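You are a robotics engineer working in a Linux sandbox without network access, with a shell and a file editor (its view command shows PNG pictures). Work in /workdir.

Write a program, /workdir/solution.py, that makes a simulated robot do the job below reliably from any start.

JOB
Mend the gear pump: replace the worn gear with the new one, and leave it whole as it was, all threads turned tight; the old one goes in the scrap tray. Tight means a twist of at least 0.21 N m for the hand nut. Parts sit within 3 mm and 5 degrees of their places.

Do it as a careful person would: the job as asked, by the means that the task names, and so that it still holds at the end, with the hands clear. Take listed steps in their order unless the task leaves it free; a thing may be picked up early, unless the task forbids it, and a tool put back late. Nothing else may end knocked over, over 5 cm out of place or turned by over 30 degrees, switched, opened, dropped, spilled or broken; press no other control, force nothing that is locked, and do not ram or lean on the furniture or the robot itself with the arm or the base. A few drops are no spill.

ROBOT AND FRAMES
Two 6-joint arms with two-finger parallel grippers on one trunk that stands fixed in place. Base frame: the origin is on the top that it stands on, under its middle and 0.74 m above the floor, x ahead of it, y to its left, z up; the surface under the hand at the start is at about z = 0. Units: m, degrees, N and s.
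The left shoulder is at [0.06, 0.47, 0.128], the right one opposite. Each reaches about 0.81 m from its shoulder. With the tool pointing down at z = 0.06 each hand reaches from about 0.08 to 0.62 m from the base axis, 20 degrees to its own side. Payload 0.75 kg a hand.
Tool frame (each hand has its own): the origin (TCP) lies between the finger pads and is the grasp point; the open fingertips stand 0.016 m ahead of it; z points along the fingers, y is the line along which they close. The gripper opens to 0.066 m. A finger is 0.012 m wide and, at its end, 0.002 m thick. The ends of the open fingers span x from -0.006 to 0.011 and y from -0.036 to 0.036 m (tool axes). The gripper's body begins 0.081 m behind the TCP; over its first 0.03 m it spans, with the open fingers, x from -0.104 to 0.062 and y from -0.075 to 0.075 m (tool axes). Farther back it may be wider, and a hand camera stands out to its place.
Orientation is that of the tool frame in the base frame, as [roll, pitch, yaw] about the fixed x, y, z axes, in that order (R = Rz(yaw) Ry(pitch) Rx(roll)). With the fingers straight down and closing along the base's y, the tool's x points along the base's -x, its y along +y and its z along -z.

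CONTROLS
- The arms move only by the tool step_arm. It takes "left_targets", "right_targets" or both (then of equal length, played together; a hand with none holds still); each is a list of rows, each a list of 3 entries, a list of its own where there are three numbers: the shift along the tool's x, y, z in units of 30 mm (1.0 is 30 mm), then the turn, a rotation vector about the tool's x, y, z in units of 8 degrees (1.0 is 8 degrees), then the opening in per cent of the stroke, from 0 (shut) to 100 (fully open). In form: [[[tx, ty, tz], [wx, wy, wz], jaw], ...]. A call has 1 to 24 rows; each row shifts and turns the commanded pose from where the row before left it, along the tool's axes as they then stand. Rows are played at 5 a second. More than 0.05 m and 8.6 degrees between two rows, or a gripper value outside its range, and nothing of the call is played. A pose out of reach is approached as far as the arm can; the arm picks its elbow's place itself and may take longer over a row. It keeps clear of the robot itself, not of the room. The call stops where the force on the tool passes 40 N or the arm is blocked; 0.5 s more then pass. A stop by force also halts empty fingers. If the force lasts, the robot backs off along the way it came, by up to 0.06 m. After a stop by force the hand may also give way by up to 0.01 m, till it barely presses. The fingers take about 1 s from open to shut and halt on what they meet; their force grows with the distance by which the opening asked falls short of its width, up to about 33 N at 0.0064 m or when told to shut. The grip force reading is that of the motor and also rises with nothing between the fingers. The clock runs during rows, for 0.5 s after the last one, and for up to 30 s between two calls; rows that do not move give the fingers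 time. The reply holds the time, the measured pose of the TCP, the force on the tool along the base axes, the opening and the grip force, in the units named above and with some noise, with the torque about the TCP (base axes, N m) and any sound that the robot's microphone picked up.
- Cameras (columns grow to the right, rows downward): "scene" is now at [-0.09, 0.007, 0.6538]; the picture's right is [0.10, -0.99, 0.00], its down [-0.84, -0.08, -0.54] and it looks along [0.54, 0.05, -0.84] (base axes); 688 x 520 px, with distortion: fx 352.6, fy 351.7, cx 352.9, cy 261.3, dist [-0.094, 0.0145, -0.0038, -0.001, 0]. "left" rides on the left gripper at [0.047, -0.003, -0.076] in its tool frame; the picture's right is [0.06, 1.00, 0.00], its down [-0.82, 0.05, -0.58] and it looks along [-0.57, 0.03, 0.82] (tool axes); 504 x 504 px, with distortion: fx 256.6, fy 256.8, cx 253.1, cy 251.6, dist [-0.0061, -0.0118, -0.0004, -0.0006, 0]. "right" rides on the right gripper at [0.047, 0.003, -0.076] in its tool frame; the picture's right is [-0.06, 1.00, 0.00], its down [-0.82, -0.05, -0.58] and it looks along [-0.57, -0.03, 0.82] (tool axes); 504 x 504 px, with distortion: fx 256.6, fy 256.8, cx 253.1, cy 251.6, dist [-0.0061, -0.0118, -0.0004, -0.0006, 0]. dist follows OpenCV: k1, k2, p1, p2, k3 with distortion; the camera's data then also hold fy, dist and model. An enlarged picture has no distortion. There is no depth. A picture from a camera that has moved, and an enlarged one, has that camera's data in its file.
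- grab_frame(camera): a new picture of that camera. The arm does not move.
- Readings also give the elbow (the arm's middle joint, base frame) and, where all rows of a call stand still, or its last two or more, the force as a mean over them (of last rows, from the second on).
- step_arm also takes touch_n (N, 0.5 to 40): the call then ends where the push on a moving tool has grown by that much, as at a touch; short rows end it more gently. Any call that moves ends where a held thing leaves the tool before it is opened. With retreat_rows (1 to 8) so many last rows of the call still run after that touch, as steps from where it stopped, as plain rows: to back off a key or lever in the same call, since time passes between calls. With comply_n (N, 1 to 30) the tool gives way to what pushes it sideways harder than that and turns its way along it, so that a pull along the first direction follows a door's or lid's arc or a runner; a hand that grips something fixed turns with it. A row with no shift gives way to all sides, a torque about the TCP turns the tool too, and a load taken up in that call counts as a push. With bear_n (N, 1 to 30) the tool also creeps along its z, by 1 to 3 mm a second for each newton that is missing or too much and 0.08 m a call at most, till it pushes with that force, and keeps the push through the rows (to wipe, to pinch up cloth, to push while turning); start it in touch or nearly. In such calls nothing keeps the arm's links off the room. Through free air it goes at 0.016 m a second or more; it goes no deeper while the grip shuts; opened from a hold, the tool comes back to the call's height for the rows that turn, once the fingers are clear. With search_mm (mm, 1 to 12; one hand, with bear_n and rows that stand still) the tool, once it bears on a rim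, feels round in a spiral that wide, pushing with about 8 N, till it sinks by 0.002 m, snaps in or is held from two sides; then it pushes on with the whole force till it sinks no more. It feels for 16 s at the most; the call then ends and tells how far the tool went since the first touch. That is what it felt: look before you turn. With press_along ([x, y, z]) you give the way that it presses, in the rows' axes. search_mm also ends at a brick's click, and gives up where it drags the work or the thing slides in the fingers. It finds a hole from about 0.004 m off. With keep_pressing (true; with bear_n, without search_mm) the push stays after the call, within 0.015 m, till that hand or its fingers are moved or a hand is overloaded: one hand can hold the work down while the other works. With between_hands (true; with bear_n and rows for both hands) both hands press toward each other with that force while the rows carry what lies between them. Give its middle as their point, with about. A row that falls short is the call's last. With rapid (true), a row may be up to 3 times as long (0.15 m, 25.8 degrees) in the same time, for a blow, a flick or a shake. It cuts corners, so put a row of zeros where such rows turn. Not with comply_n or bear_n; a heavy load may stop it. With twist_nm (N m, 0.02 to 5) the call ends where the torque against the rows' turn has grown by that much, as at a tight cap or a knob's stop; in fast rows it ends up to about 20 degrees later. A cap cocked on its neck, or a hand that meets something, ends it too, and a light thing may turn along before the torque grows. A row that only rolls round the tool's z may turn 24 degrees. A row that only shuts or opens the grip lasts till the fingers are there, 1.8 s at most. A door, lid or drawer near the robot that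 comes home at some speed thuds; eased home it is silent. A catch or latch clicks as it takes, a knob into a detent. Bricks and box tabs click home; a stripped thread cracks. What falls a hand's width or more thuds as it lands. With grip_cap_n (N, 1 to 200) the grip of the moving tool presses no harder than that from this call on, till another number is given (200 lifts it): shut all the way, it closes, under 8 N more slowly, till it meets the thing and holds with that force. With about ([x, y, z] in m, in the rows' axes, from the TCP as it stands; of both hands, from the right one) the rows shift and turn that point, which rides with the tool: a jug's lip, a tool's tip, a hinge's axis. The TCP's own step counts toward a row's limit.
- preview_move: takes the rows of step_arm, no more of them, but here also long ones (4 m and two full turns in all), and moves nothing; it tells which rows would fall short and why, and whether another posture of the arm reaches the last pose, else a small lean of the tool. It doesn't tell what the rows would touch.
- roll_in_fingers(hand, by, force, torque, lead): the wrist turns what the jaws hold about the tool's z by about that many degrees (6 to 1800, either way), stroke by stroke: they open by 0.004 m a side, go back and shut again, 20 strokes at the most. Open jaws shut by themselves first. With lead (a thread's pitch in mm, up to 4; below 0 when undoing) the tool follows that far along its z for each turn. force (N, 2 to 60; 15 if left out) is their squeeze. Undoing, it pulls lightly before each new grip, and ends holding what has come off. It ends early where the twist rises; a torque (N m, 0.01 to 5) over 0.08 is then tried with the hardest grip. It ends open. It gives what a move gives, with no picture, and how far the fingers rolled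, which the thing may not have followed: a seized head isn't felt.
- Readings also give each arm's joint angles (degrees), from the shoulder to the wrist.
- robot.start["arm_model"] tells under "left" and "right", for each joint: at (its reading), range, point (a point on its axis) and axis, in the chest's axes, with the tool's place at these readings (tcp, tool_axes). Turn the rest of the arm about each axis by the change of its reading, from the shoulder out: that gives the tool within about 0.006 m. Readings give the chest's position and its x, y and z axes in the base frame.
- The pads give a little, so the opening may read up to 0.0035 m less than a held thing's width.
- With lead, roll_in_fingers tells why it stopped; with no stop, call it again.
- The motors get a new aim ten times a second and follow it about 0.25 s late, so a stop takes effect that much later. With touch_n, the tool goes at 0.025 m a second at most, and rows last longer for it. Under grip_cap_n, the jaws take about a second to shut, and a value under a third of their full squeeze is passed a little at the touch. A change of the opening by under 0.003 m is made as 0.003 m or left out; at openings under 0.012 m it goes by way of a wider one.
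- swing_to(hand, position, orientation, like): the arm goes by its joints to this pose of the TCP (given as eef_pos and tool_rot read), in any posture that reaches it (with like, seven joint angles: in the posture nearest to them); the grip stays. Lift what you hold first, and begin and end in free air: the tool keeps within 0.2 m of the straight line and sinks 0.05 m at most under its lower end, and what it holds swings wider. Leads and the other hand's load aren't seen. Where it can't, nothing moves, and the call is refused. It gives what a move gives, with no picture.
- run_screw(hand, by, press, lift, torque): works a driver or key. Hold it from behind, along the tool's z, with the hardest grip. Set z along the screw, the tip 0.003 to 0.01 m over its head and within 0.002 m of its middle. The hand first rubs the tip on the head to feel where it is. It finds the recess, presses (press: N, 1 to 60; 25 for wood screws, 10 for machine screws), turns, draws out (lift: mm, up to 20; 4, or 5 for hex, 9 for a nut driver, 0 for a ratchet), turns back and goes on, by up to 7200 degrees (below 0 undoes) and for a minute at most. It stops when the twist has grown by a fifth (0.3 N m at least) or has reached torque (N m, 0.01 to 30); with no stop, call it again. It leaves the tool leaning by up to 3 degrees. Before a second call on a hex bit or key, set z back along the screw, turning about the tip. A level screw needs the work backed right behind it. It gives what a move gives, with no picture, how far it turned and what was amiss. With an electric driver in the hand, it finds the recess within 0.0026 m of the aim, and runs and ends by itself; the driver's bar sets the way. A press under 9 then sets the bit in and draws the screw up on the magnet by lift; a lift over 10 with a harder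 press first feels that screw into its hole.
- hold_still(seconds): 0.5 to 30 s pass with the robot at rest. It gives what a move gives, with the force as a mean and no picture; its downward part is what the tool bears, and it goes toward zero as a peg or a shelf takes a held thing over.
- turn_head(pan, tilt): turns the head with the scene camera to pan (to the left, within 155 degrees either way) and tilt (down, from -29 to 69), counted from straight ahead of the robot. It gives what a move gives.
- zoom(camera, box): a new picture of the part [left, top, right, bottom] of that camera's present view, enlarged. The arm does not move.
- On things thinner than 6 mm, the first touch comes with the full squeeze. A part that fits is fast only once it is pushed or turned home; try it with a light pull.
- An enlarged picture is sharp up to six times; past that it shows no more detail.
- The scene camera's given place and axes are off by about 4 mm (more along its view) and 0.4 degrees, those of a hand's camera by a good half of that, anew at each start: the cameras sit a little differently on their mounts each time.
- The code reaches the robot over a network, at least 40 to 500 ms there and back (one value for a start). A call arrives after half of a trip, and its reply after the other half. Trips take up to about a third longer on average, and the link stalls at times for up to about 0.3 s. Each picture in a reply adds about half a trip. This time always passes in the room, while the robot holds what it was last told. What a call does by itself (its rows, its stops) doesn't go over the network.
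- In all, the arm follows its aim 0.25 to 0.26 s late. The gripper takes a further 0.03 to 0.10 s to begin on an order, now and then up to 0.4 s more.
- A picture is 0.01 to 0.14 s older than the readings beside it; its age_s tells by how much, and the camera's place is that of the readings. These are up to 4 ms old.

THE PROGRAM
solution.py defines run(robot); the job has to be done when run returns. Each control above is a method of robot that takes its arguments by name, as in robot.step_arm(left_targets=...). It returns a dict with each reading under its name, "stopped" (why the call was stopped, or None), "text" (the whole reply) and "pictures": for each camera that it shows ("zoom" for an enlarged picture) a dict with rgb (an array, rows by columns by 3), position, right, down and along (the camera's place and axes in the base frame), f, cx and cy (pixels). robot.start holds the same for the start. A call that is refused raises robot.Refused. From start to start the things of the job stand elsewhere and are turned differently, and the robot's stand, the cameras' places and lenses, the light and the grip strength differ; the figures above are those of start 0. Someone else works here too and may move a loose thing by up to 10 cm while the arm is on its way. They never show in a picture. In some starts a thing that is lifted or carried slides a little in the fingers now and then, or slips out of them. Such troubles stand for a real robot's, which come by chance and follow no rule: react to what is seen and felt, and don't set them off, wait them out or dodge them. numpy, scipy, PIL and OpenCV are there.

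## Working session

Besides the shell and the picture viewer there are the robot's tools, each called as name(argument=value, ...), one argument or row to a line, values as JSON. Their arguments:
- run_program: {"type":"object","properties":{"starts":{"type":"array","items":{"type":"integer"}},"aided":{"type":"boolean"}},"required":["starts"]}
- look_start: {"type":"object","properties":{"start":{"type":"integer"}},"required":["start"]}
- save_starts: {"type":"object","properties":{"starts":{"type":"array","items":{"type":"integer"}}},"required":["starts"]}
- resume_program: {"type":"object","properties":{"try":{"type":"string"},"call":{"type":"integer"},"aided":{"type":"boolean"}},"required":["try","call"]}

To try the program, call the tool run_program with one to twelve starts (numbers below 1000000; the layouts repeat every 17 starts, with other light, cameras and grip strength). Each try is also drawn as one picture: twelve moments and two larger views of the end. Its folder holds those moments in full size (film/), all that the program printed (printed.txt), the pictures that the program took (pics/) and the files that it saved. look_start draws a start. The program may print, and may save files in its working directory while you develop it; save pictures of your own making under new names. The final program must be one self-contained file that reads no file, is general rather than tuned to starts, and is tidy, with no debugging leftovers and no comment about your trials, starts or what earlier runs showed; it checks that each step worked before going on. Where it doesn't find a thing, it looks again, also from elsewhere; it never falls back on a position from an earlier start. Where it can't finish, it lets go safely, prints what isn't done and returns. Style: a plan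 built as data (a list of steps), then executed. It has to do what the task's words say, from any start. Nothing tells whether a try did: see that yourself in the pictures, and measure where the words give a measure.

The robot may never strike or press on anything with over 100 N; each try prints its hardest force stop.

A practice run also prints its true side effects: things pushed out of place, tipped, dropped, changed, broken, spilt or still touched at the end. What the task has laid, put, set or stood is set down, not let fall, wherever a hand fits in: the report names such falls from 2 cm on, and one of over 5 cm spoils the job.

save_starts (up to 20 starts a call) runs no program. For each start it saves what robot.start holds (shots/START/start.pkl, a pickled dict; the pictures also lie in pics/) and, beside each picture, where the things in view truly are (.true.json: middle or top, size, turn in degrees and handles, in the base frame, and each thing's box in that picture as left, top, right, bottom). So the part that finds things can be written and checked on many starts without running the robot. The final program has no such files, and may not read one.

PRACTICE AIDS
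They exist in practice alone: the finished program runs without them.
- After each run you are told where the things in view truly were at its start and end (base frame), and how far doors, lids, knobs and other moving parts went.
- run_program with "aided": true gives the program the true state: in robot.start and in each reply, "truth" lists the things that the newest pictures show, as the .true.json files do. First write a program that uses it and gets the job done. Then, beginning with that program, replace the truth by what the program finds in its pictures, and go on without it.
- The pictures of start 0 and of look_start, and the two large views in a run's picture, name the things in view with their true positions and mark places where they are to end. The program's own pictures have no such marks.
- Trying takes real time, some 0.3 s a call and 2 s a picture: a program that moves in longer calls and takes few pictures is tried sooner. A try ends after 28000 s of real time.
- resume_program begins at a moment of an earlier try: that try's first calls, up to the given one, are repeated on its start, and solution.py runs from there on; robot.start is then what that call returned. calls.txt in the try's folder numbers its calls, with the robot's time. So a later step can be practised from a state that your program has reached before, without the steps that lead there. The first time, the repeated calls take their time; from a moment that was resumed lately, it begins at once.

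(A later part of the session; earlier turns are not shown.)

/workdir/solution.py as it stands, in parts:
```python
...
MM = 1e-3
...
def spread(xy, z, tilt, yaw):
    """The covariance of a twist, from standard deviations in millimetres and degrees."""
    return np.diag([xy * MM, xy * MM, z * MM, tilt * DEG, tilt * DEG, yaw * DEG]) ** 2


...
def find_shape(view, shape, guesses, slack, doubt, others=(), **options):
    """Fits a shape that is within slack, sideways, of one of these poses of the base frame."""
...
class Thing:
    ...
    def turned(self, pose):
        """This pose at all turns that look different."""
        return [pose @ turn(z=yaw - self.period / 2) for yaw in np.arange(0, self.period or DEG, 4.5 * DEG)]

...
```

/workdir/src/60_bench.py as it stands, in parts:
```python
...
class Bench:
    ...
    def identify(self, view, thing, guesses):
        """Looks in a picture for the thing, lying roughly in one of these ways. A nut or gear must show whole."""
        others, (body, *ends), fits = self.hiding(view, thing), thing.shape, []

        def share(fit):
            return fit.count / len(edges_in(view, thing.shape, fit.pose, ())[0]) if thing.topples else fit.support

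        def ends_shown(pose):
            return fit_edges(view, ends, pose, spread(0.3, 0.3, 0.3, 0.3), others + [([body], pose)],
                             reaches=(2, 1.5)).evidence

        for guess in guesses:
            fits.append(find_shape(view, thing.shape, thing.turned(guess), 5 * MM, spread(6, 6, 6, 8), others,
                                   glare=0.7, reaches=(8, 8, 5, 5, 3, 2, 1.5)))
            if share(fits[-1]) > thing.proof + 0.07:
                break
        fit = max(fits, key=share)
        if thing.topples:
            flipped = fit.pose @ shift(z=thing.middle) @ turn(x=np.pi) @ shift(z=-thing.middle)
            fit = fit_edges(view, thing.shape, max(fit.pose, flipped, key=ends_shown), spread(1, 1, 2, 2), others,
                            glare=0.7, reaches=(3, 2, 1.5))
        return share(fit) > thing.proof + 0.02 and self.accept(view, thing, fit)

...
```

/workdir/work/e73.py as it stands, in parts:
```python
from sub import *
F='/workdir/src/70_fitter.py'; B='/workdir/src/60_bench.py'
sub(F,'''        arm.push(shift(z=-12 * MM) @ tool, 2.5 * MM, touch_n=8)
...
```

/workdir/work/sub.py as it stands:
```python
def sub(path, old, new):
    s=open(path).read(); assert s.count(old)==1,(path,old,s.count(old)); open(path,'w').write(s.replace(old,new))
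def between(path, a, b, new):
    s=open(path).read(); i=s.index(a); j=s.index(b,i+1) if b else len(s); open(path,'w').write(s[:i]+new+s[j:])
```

```bash
cd /workdir && cat src/70_fitter.py src/90_plan.py src/55_things.py
```

```text
# ----------------------------------------------------------------------------
# The work. Each step goes on from whatever state it finds, so it can be tried again.
# ----------------------------------------------------------------------------

SNUG, TIGHT = 0.15, 0.4  # N m as read, which includes the wrist's own friction
FREE_PULL = 19  # N: a nut that takes more to lift is still on its thread
OVER_BOSS = 86 * MM


class Fitter:
    def __init__(self, robot):
        self.arm = Arm(robot)
        self.bench = Bench(robot, self.arm)

    # Taking hold and letting go

    def reach_round(self, thing):
        """Brings the open fingers round a thing that has just been located."""
        arm, bench = self.arm, self.bench
        first = bench.best_grasp(thing, thing.grasps())
        thing.shunned.append(first)
        above = shift(z=thing.shape[0].top + 6 * MM if thing.is_plate else 30 * MM if thing.fallen else 20 * MM)
        arm.jaw = thing.jaw_at(first)
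        if thing.fallen or abs(arm.aim(first)[2]) > 30 * DEG:
            bench.travel(shift(z=30 * MM) @ above @ first)
        arm.move(above @ first)
        if not bench.seen_again(thing):
            raise Trouble('a part is no longer where it was')
        tool = min(thing.grasps(), key=lambda tool: norm(to_twist(inv(first) @ tool)))
        arm.settle(above @ tool, (1.5, 9, 2, 3), tries=2)
        arm.move(tool, 5 * MM, touch_n=25)
        arm.settle(tool, (0.8, 1.1, 0.8, 1.5), tries=2)
        thing.shunned.clear()

    def close_on(self, thing):
        arm, bench = self.arm, self.bench
        grip = inv(arm.pose) @ (thing.pose if thing.is_plate else thing.facing(thing.pose, yaw_of(arm.pose)))
        arm.queue_rest()
        arm.queue_jaw(0)
        arm.play()
        if not bench.grips(thing):
            raise Trouble('the fingers did not close on the part')
        bench.held, bench.grip = thing, grip

    def let_go(self, jaw):
        arm, bench = self.arm, self.bench
        bench.solids()
        bench.held, arm.load = None, 0.0
        arm.queue_rest()
        arm.queue_jaw(min(jaw, STROKE))
        arm.play()

    def lift(self):
        """Lifts the held thing clear of the pump or of its floor. A cocked plate would jam, so it is levelled first."""
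        arm, bench, thing = self.arm, self.bench, self.bench.held
        arm.load = thing.weight
        bench.solids()
        if thing.is_plate and tilt_of(thing.pose) > 4 * DEG:
            high_end = shift(x=np.sign(thing.pose[2, 0]) * STUDS[0] * MM)
            flat = level((thing.pose @ high_end)[:3, 3], yaw_of(thing.pose)) @ inv(high_end)
            arm.push(flat @ inv(bench.grip), 2 * MM)
            bench.solids()
        if bench.in_pump(thing):
            rise = thing.entry + 12 * MM - bench.raised(thing)
            axis = (bench.pump @ thing.home - thing.pose)[:2, 3].clip(-MM, MM) / 2
            arm.push(shift(*axis, max(rise, 0)) @ arm.pose, 5 * MM)
        else:
            arm.push(shift(z=20 * MM) @ arm.pose, 7 * MM)

    def take(self, thing, unless):
        """Lifts the thing with a good grip, unless it already lies as it should. Tells whether it is held.

        A thing that has fallen over, or sits badly in the fingers, is first stood on the mat.
        """
        bench = self.bench
        for _ in range(4):
            if bench.held is not thing:
                bench.locate(thing)
                if unless(thing):
                    return False
                self.reach_round(thing)
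                if thing.shape is NUT and bench.is_seated(thing):
                    self.unscrew(thing)
                else:
                    self.close_on(thing)
            self.lift()
            if bench.measure_grip() and not thing.fallen:
                return True
            self.lay_down(bench.free_spot())
        raise Trouble('a part cannot be given a good grip')

    def lay_down(self, pose):
        """Sets the held thing down in this pose and rises over it."""
        arm, bench, thing = self.arm, self.bench, self.bench.held
        bench.travel(shift(z=28 * MM) @ pose @ inv(bench.grip))
        sure = bench.measure_grip()
        tool = pose @ inv(bench.grip)
        arm.move(shift(z=(12 if sure else 24) * MM) @ tool, 7 * MM)
        for _ in range(3):  # a joint's friction can pass for a touch
            arm.push(shift(z=-12 * MM) @ tool, 2.5 * MM, touch_n=8)
            if (arm.pose - tool)[2, 3] < 5 * MM:
                break
        self.let_go(max(thing.jaw + 8 * MM, arm.opening + 12 * MM))
        arm.move(shift(z=thing.height - thing.hold[1] + 30 * MM) @ arm.pose, 15 * MM)

    def recover(self):
        """After a trouble: keeps a part that is still held, else opens the fingers and rises."""
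        arm, thing = self.arm, self.bench.held
        arm.rows = []
        if not (thing and arm.holding):
            self.let_go(thing.jaw if thing else max(arm.opening + 6 * MM, arm.jaw))
            arm.push(shift(z=max(0.13 - arm.pose[2, 3], 0)) @ arm.pose, 15 * MM)

    # Nuts

    def regrip(self, nut, way):
        """Grips a nut anew, with the wrist wound back for a stroke that is clockwise if way is 1."""
        arm = self.arm
        place = *(self.bench.pump @ nut.home)[:2, 3], max(nut.pose[2, 3] + nut.hold[1], OVER_BOSS) + TIP
        arm.queue_rest(downward(place, yaw_of(arm.pose)))
        arm.queue_jaw(nut.jaw)
        arm.queue_roll(arm.angles[5] - way * WRIST_END)
        arm.play()
        arm.settle(downward(place, yaw_of(arm.pose)), (1.5, 1.5, 1, 8), tries=2)
        arm.queue_rest()
        arm.queue_jaw(0)
        arm.queue(shift(z=-1.5 * MM * (way > 0)) @ arm.command)

    def turn_nut(self, nut, angle, pace=None, **options):
        """Turns the gripped nut clockwise and keeps count of its height."""
        arm, bench = self.arm, self.bench
        before = arm.angles[5]
        arm.queue_roll(angle, pace)
        arm.play(**options)
        if abs(arm.opening - nut.width) > 2 * MM:
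            raise Trouble('the fingers are not squarely on the nut')
        height = bench.raised(nut) + (arm.angles[5] - before) / (2 * np.pi) * PITCH
        nut.pose = bench.pump @ nut.home @ shift(z=np.clip(height, 0, THREAD))

    def unscrew(self, nut):
        """Turns a nut between the open fingers until a light pull lifts it."""
        arm, bench = self.arm, self.bench
        for _ in range(11):
            self.regrip(nut, -1)
            self.turn_nut(nut, arm.angles[5] - WRIST_END)
            if bench.raised(nut) > THREAD - PITCH / 2:
                tool = arm.pose
                arm.push(shift(z=4.5 * MM) @ tool, 2 * MM)
                if (arm.pose - tool)[2, 3] > 2.2 * MM and arm.pull < FREE_PULL:
                    bench.held, bench.grip = nut, inv(tool) @ nut.facing(nut.pose, yaw_of(tool))
                    return
                arm.push(tool)
        raise Trouble('the nut does not come off')

    def tighten(self, nut):
        """Runs a nut down, and turns it in small steps once it resists, until it is tight."""
        arm = self.arm
        for _ in range(11):
            self.regrip(nut, 1)
            torques = [0.0]
            while arm.angles[5] > 10 * DEG - WRIST_END and len(torques) < 60:
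                self.turn_nut(nut, (1 if torques[-1] > TIGHT else 2.5) * DEG)
                torques.append(arm.torque)
                if min(torques[-2:]) > TIGHT:
                    return
                if max(torques[-2:]) < SNUG:
                    pace = 15 * DEG if self.bench.raised(nut) < 3 * PITCH else None
                    self.turn_nut(nut, arm.angles[5] + WRIST_END, pace, twist_nm=SNUG)
        raise Trouble('the nut does not get tight')

    def screw_on(self, nut):
        arm, bench = self.arm, self.bench
        self.put_in(nut)
        self.reach_round(nut)
        self.tighten(nut)
        arm.queue_jaw(nut.jaw)
        arm.play()
        arm.move(shift(z=25 * MM) @ arm.pose, 15 * MM)
        if not bench.revisit(nut) or bench.raised(nut) > 3 * MM:
            raise Trouble('the nut is not down on the cover')

    # The other steps

    def find_pump(self, _):
        arm, bench = self.arm, self.bench
        bench.face_the_work()
        for view in bench.lookouts(OPEN_AIR):
            bench.pump = bench.pump_in(view)
            if bench.pump is not None:
                bench.take_stock()
                arm.jaw = STROKE
                arm.travel(bench.pump @ downward((0, 0, 0.16), np.pi / 2), 0.2)
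                if bench.eye.calibrate() and bench.first_bearings():
                    return
        raise Trouble('the pump is nowhere to be seen')

    def set_aside(self, thing):
        bench = self.bench
        if self.take(thing, unless=bench.is_aside):
            self.lay_down(bench.free_spot())
            bench.locate(thing)
            if not bench.is_aside(thing):
                raise Trouble('a part is still on the pump')

    def tell_gears(self, worn):
        """Finds out in which pocket the worn gear is: it is browner than the drive gear."""
        bench = self.bench
        drive, new = bench.things['drive gear'], bench.things['new gear']
        gears = [drive, worn]
        for yaw in (0, np.pi / 2):
            for gear, x in zip(gears, POCKETS):
                gear.home = shift(x * MM, 0, 15.3 * MM)
                gear.pose = bench.pump @ gear.home
            bench.travel(bench.pump @ downward((0, 0, 0.125), yaw))
            if bench.seen_in_pump(worn) and bench.seen_in_pump(drive):
                view = bench.eye.look(corners_of(PUMP[1:2], bench.pump))
                browner = np.diff([np.median(bench.tints_on(view, gear, gear.pose)[:, 0]) for gear in gears])[0]
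                if browner < 0:
                    drive.home, drive.pose, worn.home, worn.pose = worn.home, worn.pose, drive.home, drive.pose
                new.home = worn.home
                if abs(browner) > 0.1:
                    return
        raise Trouble('the gears cannot be told apart')

    def scrap(self, gear):
        bench, tray = self.bench, self.bench.things['tray']
        if self.take(gear, unless=bench.is_in_tray):
            bench.locate(tray)
            self.lay_down(gear.resting((*tray.pose[:2, 3], TRAY_FLOOR), yaw_of(gear.pose)))
            bench.locate(gear)
        bench.locate(tray)
        if not bench.is_in_tray(gear):
            raise Trouble('the gear is not in the tray')

    def seat_for(self, thing, yaw):
        """The thing's pose in the pump that is turned nearest to yaw; a gear's meshes with the drive gear."""
        bench = self.bench
        seat = bench.pump @ thing.home
        if thing.shape is GEAR:
            seat = seat @ turn(z=thing.period / 2 - yaw_of(inv(bench.pump) @ bench.things['drive gear'].pose))
        return thing.facing(shift(z=THREAD * (thing.shape is NUT)) @ seat, yaw)

    def lower_to(self, pose):
        """Lowers the held thing to this pose. Tells whether it got there.

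        After a stop the hand gives way upward even if the thing was home, so a gentler push follows.
        """
        arm, bench, thing = self.arm, self.bench, self.bench.held
        for beyond in (2 * MM, 0):
            played = arm.push(shift(z=-beyond) @ pose @ inv(bench.grip), 4 * MM, touch_n=22)
            bench.check_grip()
            if played or tilt_of(thing.pose) > 2 * DEG:
                break
        return (thing.pose - pose)[2, 3] < 2 * MM and tilt_of(thing.pose) < 4 * DEG

    def put_in(self, thing):
        arm, bench = self.arm, self.bench
        if not self.take(thing, unless=bench.is_seated):
            return
        home = bench.pump @ thing.home
        seat = self.seat_for(thing, bench.yaw_at_pump(thing) + wrap(yaw_of(thing.pose) - yaw_of(arm.pose), np.pi))
        bench.travel(shift(z=STUD_TOP + 12 * MM - seat[2, 3]) @ seat @ inv(bench.grip))
        bench.check_grip()
        if thing.shape is not GEAR:
            bench.take_bearings()
        elif not bench.seen_in_pump(bench.things['drive gear']):
            raise Trouble('the drive gear is not to be seen')
        seat = self.seat_for(thing, yaw_of(seat))
        mouth = shift(z=home[2, 3] + thing.entry - seat[2, 3]) @ seat
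        arm.move(shift(z=7 * MM) @ mouth @ inv(bench.grip), 12 * MM)
        for aside in np.array([(0, 0), (0, 0), (0.8, 0), (-0.8, 0), (0, 0.8), (0, -0.8)]) * MM:
            arm.move(shift(*aside, 3 * MM) @ mouth @ inv(bench.grip), 4 * MM)
            bench.take_bearings()
            bench.check_grip()
            arm.settle(shift(*aside, 2.5 * MM) @ mouth @ inv(bench.grip), (0.45, 1.3, 0.6, 0.35),
                       ahead=TIP + thing.hold[1])
            if self.lower_to(shift(*aside, -5 * MM) @ mouth) and self.lower_to(seat):
                break
            arm.push(shift(z=7 * MM) @ mouth @ inv(bench.grip), 5 * MM)
        else:
            raise Trouble('a part does not go in')
        self.let_go(thing.jaw)
        arm.move(shift(z=thing.height - thing.hold[1] + 25 * MM) @ arm.pose, 15 * MM)
        if not (bench.seen_in_pump(thing) and bench.is_seated(thing)):
            raise Trouble('a part is not down in its place')

    def withdraw(self, _):
        """Sets down what is still held, and lifts the open hand clear."""
        arm, bench = self.arm, self.bench
        self.recover()
        if bench.held:
            self.lift()
            self.lay_down(bench.free_spot())
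        arm.jaw = STROKE
        arm.travel(downward((*arm.pose[:2, 3], 0.25), yaw_of(arm.pose)), 0.25)


# ----------------------------------------------------------------------------
# The plan
# ----------------------------------------------------------------------------

PLAN = [
    ('find the pump', Fitter.find_pump, None),
    ('take off the left nut', Fitter.set_aside, 'left nut'),
    ('take off the right nut', Fitter.set_aside, 'right nut'),
    ('lift off the cover', Fitter.set_aside, 'cover'),
    ('lift off the bearing plate', Fitter.set_aside, 'bearing plate'),
    ('lift off the wear plate', Fitter.set_aside, 'wear plate'),
    ('find the worn gear', Fitter.tell_gears, 'worn gear'),
    ('put the worn gear in the scrap tray', Fitter.scrap, 'worn gear'),
    ('put in the new gear', Fitter.put_in, 'new gear'),
    ('put back the wear plate', Fitter.put_in, 'wear plate'),
    ('put back the bearing plate', Fitter.put_in, 'bearing plate'),
    ('put back the cover', Fitter.put_in, 'cover'),
    ('screw on the left nut', Fitter.screw_on, 'left nut'),
    ('screw on the right nut', Fitter.screw_on, 'right nut'),
    ('go over the left nut again', Fitter.screw_on, 'left nut'),
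    ('see that the worn gear is still in the tray', Fitter.scrap, 'worn gear'),
    ('take the hand away', Fitter.withdraw, None),
]
ATTEMPTS = 8


def carry_out(fitter, step, refusal):
    """Tries a step until it has worked. Tells whether it has."""
    words, action, name = step
    for attempt in range(ATTEMPTS):
        try:
            if attempt:
                fitter.recover()
            action(fitter, fitter.bench.things.get(name))
            return True
        except (Trouble, refusal) as trouble:
            print(f'{words}: {trouble}')
    return False


def run(robot):
    fitter = Fitter(robot)
    for number, step in enumerate(PLAN):
        if not carry_out(fitter, step, robot.Refused):
            carry_out(fitter, PLAN[-1], robot.Refused)
            print('Not done:', '; '.join(words for words, _, _ in PLAN[number:-1] or [step]))
            return
    print('The pump is mended.')


# ----------------------------------------------------------------------------
# The loose things
# ----------------------------------------------------------------------------

PITCH = 1.25 * MM
THREAD = 8 * MM  # how far a nut rises until it is off its thread
TRAY_FLOOR = 4 * MM
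FALLEN = 25 * DEG  # a nut or gear that leans more has fallen over
YAWS = np.arange(0, 360, 15) * DEG


@dataclass(eq=False)
class Thing:
    shape: list
    colour: Colour
    size: float              # of its patch of colour
    period: float            # the turn after which it looks the same; 0 if it is round
    hold: tuple              # how far behind its middle the TCP goes, and how high the fingertips
    width: float = 0.0       # between the fingers
    weight: float = 0.0
    entry: float = 0.0       # how far over its home it first meets the pump
    rests: tuple = (0,)      # the tilts, in degrees, at which it can be let go
    home: np.ndarray = None  # in the pump's frame
    pose: np.ndarray = None  # as last known, in the base frame
    fallen: bool = False     # when it was last found; it is then taken across its body
    shunned: list = field(default_factory=list)  # the tool's poses from which it could not be seen or reached

    @property
    def height(self):
        return max(solid.top for solid in self.shape)

    @property
    def middle(self):
        """The height of the middle of its body."""
        return (self.shape[0].bottom + self.shape[0].top) / 2

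    @property
    def centre(self):
        return apply(self.pose, [0, 0, self.middle])

    @property
    def is_plate(self):
        return self.period == np.pi and self.home is not None

    @property
    def topples(self):
        return len(self.rests) > 1

    @property
    def proof(self):
        """The share of its edges that a picture must show."""
        return 0.8 if self.is_plate else 0.68

    @property
    def jaw(self):
        """The opening with which to reach round it."""
        if self.fallen:
            return 2 * self.shape[0].corner + 13 * MM
        return STROKE if self.is_plate else self.width + (14 if self.period else 7) * MM

    def jaw_at(self, tool):
        """The same for this pose of the tool, which matters once it has fallen."""
        if not self.fallen:
            return self.jaw
        corners = corners_of(self.shape, inv(tool) @ self.pose)
        return min(2 * np.abs(corners[corners[:, 2] < TIP + 2 * MM, 1]).max(initial=0) + 13 * MM, STROKE)

    def resting(self, place, azimuth=0.0, tilt=0.0, spin=0.0):
        """Its pose on a floor at this place, with its top leaning toward azimuth."""
        pose = turn(z=azimuth) @ turn(y=tilt) @ turn(z=spin) @ shift(z=-self.middle)
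        return shift(*place) @ shift(z=-corners_of(self.shape, pose)[:, 2].min()) @ pose

    def restings(self, place):
        """The ways in which it may have come to lie at this place, but for which end is which."""
        tilts = np.arange(0, 91 if self.topples else 31 if self.is_plate else 1, 15) * DEG
        return [self.resting(place, azimuth, tilt) for tilt in tilts for azimuth in np.arange(0, 360, 10) * DEG]

    def askew(self, seat):
        """The ways in which it may have jammed on falling back toward this seat."""
        middle = seat @ shift(z=self.middle + self.entry / 2)
        return [middle @ turn(*np.multiply((np.cos(way), np.sin(way)), ring * 12 * DEG)) @ shift(z=-self.middle)
                for ring in range(1, 5 if self.topples else 3) for way in np.arange(0, 360, 60 / ring) * DEG]

    def turned(self, pose):
        """This pose at all turns that look different."""
        return [pose @ turn(z=yaw - self.period / 2) for yaw in np.arange(0, self.period or DEG, 4.5 * DEG)]

    def facing(self, pose, yaw):
        """Of the poses that look just like this one, that which is turned nearest to yaw."""
        off = wrap(yaw - yaw_of(pose))
        return pose @ turn(z=np.round(off / self.period) * self.period if self.period else off)

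    def grasp(self, pose, yaw):
        """The tool's pose on this thing as it stands so, with the camera's side toward about yaw."""
        if self.is_plate:
            yaw = yaw_of(self.facing(pose, yaw))
        return downward(apply(pose, [0, 0, self.hold[1]]), yaw) @ shift(x=-self.hold[0], z=-TIP)

    def grasps_from_above(self, pose):
        return [self.grasp(pose, yaw) for yaw in YAWS]

    def grasps(self):
        """The tool's poses on it. If it has fallen, some lean the same way, so as to turn it up."""
        if not self.fallen:
            return self.grasps_from_above(self.pose)
        tilt, floor = tilt_of(self.pose), corners_of(self.shape, self.pose)[:, 2].min()
        leans = [(yaw, lean * min(tilt / 90, DEG)) for yaw, most in [(0, 50), (np.pi, 40)]
                 for lean in range(10, most + 1, 10)]
        point = self.centre if tilt > 60 * DEG else apply(self.pose, [0, 0, self.hold[1] + 7 * MM])
        tools = []
        for azimuth in YAWS if tilt > 165 * DEG else [np.arctan2(self.pose[1, 2], self.pose[0, 2])]:
            for yaw, lean in leans + [(yaw, 0) for yaw in YAWS]:
                tool = level(point, azimuth) @ turn(y=lean) @ downward((0, 0, TIP - 7 * MM), yaw) @ shift(x=-4 * MM)
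                tips = apply(tool, finger_points(self.jaw))[:, 2].min()
                tools.append(shift(z=max(floor + 3 * MM - tips, 0)) @ tool)
        return tools

    def footprint(self):
        """Points under it and under the open fingers round it, in its own frame."""
        if self.fallen:
            return np.vstack([lifted(cylinder(size, (0, 0)).rim[0][::4], 0) for size in (20, 40, 60)])
        rim = lifted(self.shape[0].rim[0][::4], 0)
        fingers = [(x, side * (self.jaw / 2 + 9 * MM), 0) for x in (-8 * MM, 8 * MM) for side in (1, -1)]
        return np.vstack([rim, rim * [1, 0, 1], fingers])


def loose_things():
    def nut(x):
        return Thing(NUT, BLACK, 0.029, 0, (0, 9 * MM), 28.4 * MM, 0.4, STUD_TOP - 0.075,
                     rests=(0, 18, 90, 106), home=shift(x * MM, 0, 0.075))

    def plate(shape, colour, width, weight, z):
        return Thing(shape, colour, 0.06, np.pi, (3.5 * MM, 2 * MM), width * MM, weight, STUD_TOP - z, home=shift(z=z))

    def gear(colour):
        return Thing(GEAR, colour, 0.036, 36 * DEG, (3.5 * MM, 35.5 * MM), 12 * MM, 1.2, 25 * MM, rests=(0, 50, 90))

    return {'left nut': nut(STUDS[0]), 'right nut': nut(STUDS[1]),
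            'cover': plate(COVER, STEEL, 53.8, 4.3, 0.066),
            'bearing plate': plate(BEARING_PLATE, BRONZE, 50.8, 4.5, 0.056),
            'wear plate': plate(WEAR_PLATE, WHITE, 47.9, 0.6, 0.048),
            'drive gear': gear(STEEL), 'worn gear': gear(BROWN), 'new gear': gear(BRASS),
            'tray': Thing(TRAY, RED, 0.11, np.pi, (0, 40 * MM), 12 * MM)}
```

```bash
cd /workdir && cat work/t63.py; cat src/30_view.py
```

```text
from t62 import *
b=Bench.__new__(Bench); b.things=loose_things(); b.held=None; b.pump=level((.21,.222,0),np.pi/2); tray=b.things['tray']
cases=[]
for run in ['032_%d'%k for k in range(61,73)]+['033_64','033_70']:
    N=names(run); scene=pic(run,[n for n in N if 'scene' in n][-1]); smat=mat_tint(scene); hmat=mat_tint(pic(run,[n for n in N if 'left' in n][1]))
    for n in ['006_zoom']+['202_zoom','227_zoom','253_zoom']*(run=='032_64'):
        v=pic(run,n); v.mat=smat if v.pose[2,3]>.5 else hmat; others=[]
        if v.pose[2,3]<.5:
            F=Fingers(.0107); mount=make_pose(HandCamera.DESIGN_PLACE,Rotation.from_euler('xyz',(-35.09,0,86.56),degrees=True).as_matrix())
            for side in (1,-1): cv2.fillPoly(v.blocked,[np.rint(v.project(apply(inv(mount),resample(F.place(F.SHADOW,side),MM)[0]))).astype(np.int32)],1)
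            v.blocked=cv2.dilate(v.blocked,np.ones((9,9))); g=b.things['worn gear']; others=[(GEAR,inv(mount)@inv(g.grasp(np.eye(4),0)))]
        P=patches(v,RED,.11,.0245); G=list(b.outlines_at(v,tray,np.r_[P[0][0],0])); out=[]
        for slack,tilt,zs in [(5,6,[0]),(22,6,[0]),(22,1.5,[0]),(30,1.5,[-8,0,8]),(30,6,[-8,0,8]),(30,6,[0,-8]),(30,6,[-8]),(30,6,[8])]:
            fit=find_shape(v,TRAY,[shift(z=z*MM)@p for p in tray.turned(G[0]) for z in zs],slack*MM,spread(6,6,tilt,8),others,glare=.7,reaches=(8,8,5,5,3,2,1.5))
            out.append('%.2f(%+d)'%(fit.support,(v.pose@fit.pose)[2,3]/MM))
        print(run,n,*out)


# ----------------------------------------------------------------------------
# Pictures, and fitting shapes to their edges
# ----------------------------------------------------------------------------

class View:
    """A picture with its lens. pose is the camera's place in the base frame."""

    def __init__(self, picture, mat=np.zeros(3)):
        self.mat = mat
        self.rgb = cv2.GaussianBlur(np.asarray(picture['rgb'], np.float32), (0, 0), 0.7)
        self.focal = np.array([picture['f'], picture.get('fy', picture['f'])])
        self.centre = np.array([picture['cx'], picture['cy']])
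        self.dist = np.asarray(picture.get('dist', np.zeros(5)), float)
        self.size = np.array(self.rgb.shape[1::-1])
        axes = np.column_stack([picture['right'], picture['down'], picture['along']])
        self.pose = make_pose(picture['position'], Rotation.from_matrix(axes).as_matrix())
        self.blocked = np.zeros(self.rgb.shape[:2], np.uint8)

    def project(self, points):
        """Pixels of points given in the camera's frame."""
        depth = np.maximum(points[..., 2], 1e-3)
        x, y = np.clip(points[..., 0] / depth, -1.4, 1.4), np.clip(points[..., 1] / depth, -1.4, 1.4)
        k1, k2, p1, p2, k3 = self.dist
        r2 = x * x + y * y
        gain = 1 + r2 * (k1 + r2 * (k2 + r2 * k3))
        bent = np.stack([x * gain + 2 * p1 * x * y + p2 * (r2 + 2 * x * x),
                         y * gain + 2 * p2 * x * y + p1 * (r2 + 2 * y * y)], -1)
        return bent * self.focal + self.centre

    def pixels_of(self, points):
        """Pixels of points given in the base frame."""
        return self.project(apply(inv(self.pose), points))

    def shows(self, pixels, border=4):
        inside = ((pixels >= border) & (pixels <= self.size - 1 - border)).all(-1)
        index = np.clip(np.rint(pixels), 0, self.size - 1).astype(int)
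        return inside & (self.blocked[index[..., 1], index[..., 0]] == 0)

    def colours(self, pixels):
        return cv2.remap(self.rgb, pixels.astype(np.float32), None, cv2.INTER_LINEAR,
                         borderMode=cv2.BORDER_REPLICATE)

    def tints(self, pixels):
        """Warmth, greenness and brightness beyond the mat's for a table of pixels; NaN where unseen."""
        red, green, blue = np.moveaxis(np.log(self.colours(pixels) + 4), -1, 0)
        tints = np.stack([red - blue, green - (red + blue) / 2, (red + green + blue) / 3], -1)
        return np.where(self.shows(pixels)[..., None], tints - self.mat, np.nan)

    def slid(self, point, pixels):
        """The level shift that moves a point of the camera's frame by so many pixels."""
        ray, up = point + np.r_[pixels / self.focal * point[2], 0], self.pose[2, :3]
        return shift(*ray * (point @ up) / (ray @ up) - point)

    def steps_across(self, pixels, normals, reach):
        """Offsets and strengths of the colour steps along each normal."""
        offsets = np.arange(-reach - 1, reach + 1.01, 0.5)
        strips = self.colours(pixels[:, None] + offsets[:, None] * normals[:, None])
        slope = ndimage.gaussian_filter1d(norm(strips[:, 2:] - strips[:, :-2]), 0.8, axis=1)
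        left, middle, right = slope[:, :-2], slope[:, 1:-1], slope[:, 2:]
        beside = ndimage.maximum_filter1d(middle, 13, axis=1)
        peak = (middle > left) & (middle >= right) & (middle > 3.5) & (middle > 0.25 * beside)
        refined = 0.25 * (left - right) / np.minimum(left - 2 * middle + right, -1e-6)
        return offsets[2:-2] + np.where(peak, refined, 0), np.where(peak, middle, 0)


@dataclass
class Fit:
    pose: np.ndarray         # of the shape, in the camera's frame
    support: float           # share of its visible edges that were found
    count: int               # number of edge points found
    information: np.ndarray  # inverse covariance of a twist in the shape's frame

    @property
    def evidence(self):
        """By how many the edge points that were found outnumber those that were not."""
        return self.count * (2 - 1 / max(self.support, 0.01))


def edges_in(view, shape, pose, others):
    """The edge points of a shape that a picture shows apart from each other, their pixels and their normals."""
    points, tangents = visible_edges(shape, pose, others)
    pixels = view.project(apply(pose, points))
    ahead = view.project(apply(pose, points + tangents * 0.1 * MM)) - pixels
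    normals = ahead[:, ::-1] * [-1, 1] / np.maximum(norm(ahead), 1e-9)[:, None]
    cell = view.focal[0] / norm(pose[:3, 3]) * 0.8 * MM
    kept = np.unique(np.rint(pixels / cell), axis=0, return_index=True)[1]
    return points[kept], pixels[kept], normals[kept]


def fit_edges(view, shape, guess, doubt, others=(), reaches=(8, 5, 3, 2, 1.5), start=None, glare=0.001):
    """Moves a shape from its guessed pose in the camera's frame onto the picture's edges.

    doubt is the guess's covariance; glare is by how many pixels all edges may seem to swell.
    reaches are in pixels, or in steps of 0.3 mm where the picture is finer than the shapes are true.
    """
    pose, swell = guess if start is None else start, 0.0
    prior = linalg.block_diag(np.linalg.inv(doubt), glare ** -2)
    nudges = [from_twist(row) for row in np.eye(6) * 1e-5]
    per_mm = view.focal[0] / norm(pose[:3, 3]) * MM
    for reach in np.multiply(reaches, max(1, 0.3 * per_mm)):
        edges = edges_in(view, shape, pose, carried(others, pose @ inv(guess)))
        points, pixels, normals = (column[view.shows(edges[1])] for column in edges)
        if len(points) < 12:
            return Fit(guess, 0.0, 0, np.zeros((6, 6)))
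        offsets, strength = view.steps_across(pixels, normals, int(reach) + 3)
        merit = strength / (strength + 12)

        def travel(to):
            return ((view.project(apply(to, points)) - pixels) * normals).sum(1)

        slopes = np.column_stack([travel(pose @ nudge) * 1e5 for nudge in nudges] + [np.ones(len(points))])
        each = np.arange(len(points))
        for width in (reach * 0.8, reach * 0.6, reach * 0.45):
            misses = offsets - travel(pose)[:, None] - swell
            liking = merit * np.exp(-0.5 * (misses / width) ** 2)
            best = liking.argmax(1)
            miss, weight = misses[each, best], liking[each, best] / width ** 2
            information = slopes.T @ (slopes * weight[:, None])
            pull = slopes.T @ (weight * miss) - prior @ np.r_[to_twist(inv(guess) @ pose), swell]
            step = np.linalg.solve(information + prior, pull)
            pose, swell = pose @ from_twist(step[:6]), swell + step[6]
    found = (np.abs(miss) < max(0.9, 0.45 * per_mm)) & (weight > 0)
    return Fit(pose, found.mean(), int(found.sum()), information[:6, :6])


def best_alignment(view, shape, guesses, reach, others=()):
    """The guess that meets the most edges when slid at its height by up to reach pixels, and where to."""
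    soft = cv2.GaussianBlur(view.rgb, (0, 0), 1.0)
    across, down = cv2.Sobel(soft, -1, 1, 0) / 8, cv2.Sobel(soft, -1, 0, 1) / 8
    maps = []
    for angle in np.arange(8) * np.pi / 8:
        c, s = np.float32(np.cos(angle)), np.float32(np.sin(angle))
        step = np.maximum(norm(across * c + down * s) - 1.5 * norm(down * c - across * s), 0)
        step = np.where(view.blocked, 0, step / (step + 8))
        maps.append(np.pad(cv2.GaussianBlur(cv2.dilate(step, np.ones((3, 3))), (0, 0), 1.0), reach))
    ranked = []
    for guess in guesses:
        points, pixels, normals = edges_in(view, shape, guess, others)
        inside = ((pixels >= 0) & (pixels <= view.size - 1)).all(1)
        ways = np.rint(np.arctan2(normals[:, 1], normals[:, 0]) * 8 / np.pi).astype(int) % 8
        score = np.zeros((2 * reach + 1, 2 * reach + 1), np.float32)
        for (u, v), way in zip(np.rint(pixels[inside]).astype(int), ways[inside]):
            score += maps[way][v:v + 2 * reach + 1, u:u + 2 * reach + 1]
        slide = np.array(cv2.minMaxLoc(score)[3]) - reach
        middle = apply(guess, points).mean(0) if len(points) else guess[:3, 3]
        ranked.append((score.max() / (inside.sum() + 10), guess, view.slid(middle, slide) @ guess))
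    return max(ranked, key=lambda entry: entry[0])[1:]


def find_shape(view, shape, guesses, slack, doubt, others=(), **options):
    """Fits a shape that is within slack, sideways, of one of these poses of the base frame."""
    guesses = [inv(view.pose) @ guess for guess in guesses]
    reach = int(np.clip(slack * view.focal[0] / guesses[0][2, 3], 4, 110))
    guess, start = best_alignment(view, shape, guesses, reach, others)
    if reach > 20:
        up = start[:3, :3].T @ view.pose[2, :3]
        turns = [start @ turn(*up * k * DEG) for k in (0, -2, 2)]
        start = best_alignment(view, shape, turns, 12, carried(others, start @ inv(guess)))[1]
    return fit_edges(view, shape, guess, doubt, others, start=start, **options)


# ----------------------------------------------------------------------------
# Colours, each told by how it differs from the mat in the same camera
# ----------------------------------------------------------------------------

@dataclass
class Colour:
    warmth: float
    green: float
    darkest: float
    brightest: float
    play: float

    def likeness(self, tints):
        warmth, green, brightness = np.moveaxis(tints, -1, 0)
        shade = brightness - np.clip(brightness, self.darkest, self.brightest)
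        off = ((warmth - self.warmth) ** 2 + 3 * (green - self.green) ** 2) / self.play ** 2 + (shade / 0.15) ** 2
        return np.nan_to_num(np.exp(-0.5 * off))


MAT = Colour(0, 0, -0.5, 0.5, 0.1)
BLACK = Colour(0.28, -0.02, -2.0, -0.35, 0.11)
STEEL = Colour(0.33, -0.01, -0.1, 1.2, 0.11)
WHITE = Colour(0.31, 0, 0.15, 1.2, 0.11)
BRONZE = Colour(0.93, 0.09, -0.2, 0.7, 0.2)
BRASS = Colour(0.56, 0.04, -0.3, 0.8, 0.11)
BROWN = Colour(0.65, -0.02, -1.4, -0.4, 0.14)
PAPER = Colour(0.33, 0, 0.45, 2, 0.15)
RED = Colour(1.12, -0.41, -0.6, 0.3, 0.3)

CELL = 3 * MM
AREA = np.stack(np.meshgrid(np.arange(-0.09, 0.6, CELL), np.arange(-0.12, 0.63, CELL), indexing='ij'), -1)


def tints_over(view, height):
    """The colours of the left arm's area, as if all that is seen lay at this height."""
    return view.tints(view.pixels_of(np.dstack([AREA, np.full(AREA.shape[:2], height)])))


def filled(size, corners):
    """A table that is true between these corners, given by column and row."""
    hull = cv2.convexHull(np.ascontiguousarray(np.rint(corners * 16), np.int32))
    return cv2.fillConvexPoly(np.zeros(size, np.uint8), hull, 1, shift=4) > 0


def covered(points):
    """The cells of the area that lie between these points."""
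    return filled(AREA.shape[:2], ((points[:, :2] - AREA[0, 0]) / CELL)[:, ::-1])


def depth_in(cells):
    """How far each cell of the area lies inside these."""
    return ndimage.distance_transform_edt(np.pad(cells, 1))[1:-1, 1:-1] * CELL


def value_at(table, points):
    """Looks points up in a table over the area."""
    cells = (points[..., :2] - AREA[0, 0]) / CELL
    return ndimage.map_coordinates(table, np.moveaxis(cells, -1, 0), order=0, mode='nearest')


def mat_tint(view):
    """The colour of the mat, which is the largest and bluest thing in view."""
    tints = tints_over(view, 0).reshape(-1, 3)
    tints = tints[np.isfinite(tints[:, 0])]
    return np.median(tints[np.abs(tints[:, 0] - np.percentile(tints[:, 0], 20)) < 0.1], axis=0)


def patches(view, colour, size, height):
    """The places and strengths of patches with this colour and size, the clearest first."""
    likeness = colour.likeness(tints_over(view, height))
    middle, around = (ndimage.gaussian_filter(likeness, size / CELL * part) for part in (0.3, 0.7))
    score = middle - around
    peaks = (score == ndimage.maximum_filter(score, int(size / CELL))) & (score > 0.06)
    order = np.argsort(-score[peaks])
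    return list(zip(AREA[peaks][order], score[peaks][order]))


def best_outlines(view, shape, colour, guesses, slack):
    """Guesses that each lean another way, slid by up to slack so that their outline covers the colour; the best first.

    The shape's first solid has that colour; the others may be of steel.
    """
    reach = 12
    step = max(2, slack * view.focal[0] / norm((guesses[0] - view.pose)[:3, 3]) / reach)
    tints = view.tints(np.dstack(np.meshgrid(*(np.arange(0, size, step) for size in view.size))))
    own = colour.likeness(tints)
    gains = [np.pad((np.minimum(likeness, 0.4) - 0.2) * np.isfinite(tints[..., 0]), reach).astype(np.float32)
             for likeness in (own, np.maximum(own, STEEL.likeness(tints)))]
    ranked = []
    for guess in guesses:
        body, *more = (filled(own.shape, view.pixels_of(corners_of([solid], guess)) / step) for solid in shape)
        masks = body, np.any([body] + more, 0) & ~body
        score = sum(cv2.matchTemplate(gain, mask.astype(np.float32), cv2.TM_CCORR) for gain, mask in zip(gains, masks))
        slide = (np.array(cv2.minMaxLoc(score)[3]) - reach) * step
        seen = inv(view.pose) @ guess
        ranked.append((score.max(), view.pose @ view.slid(seen[:3, 3], slide) @ seen))
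    best = []
    for _, pose in sorted(ranked, key=lambda entry: -entry[0]):
        if all(tilt_of(inv(pose) @ other) > 12 * DEG for other in best):
            best.append(pose)
            yield pose
```

```bash
cd /workdir && cat > work/e90.py <<'EOF'
from sub import *
sub('src/60_bench.py', """            fits.append(find_shape(view, thing.shape, thing.turned(guess), 5 * MM, spread(6, 6, 6, 8), others,
""", """            fits.append(find_shape(view, thing.shape, thing.turned(guess), thing.size / 5, spread(6, 6, 6, 8), others,
""")
EOF
work/py work/e90.py && ./mk && awk 'length>120' solution.py | wc -l && grep -nE "truth|open\(|pickle|imwrite|\.save|start [0-9]|run [0-9]" solution.py; cp solution.py work/sol_034.py
```

```text
1798 solution.py
0
```

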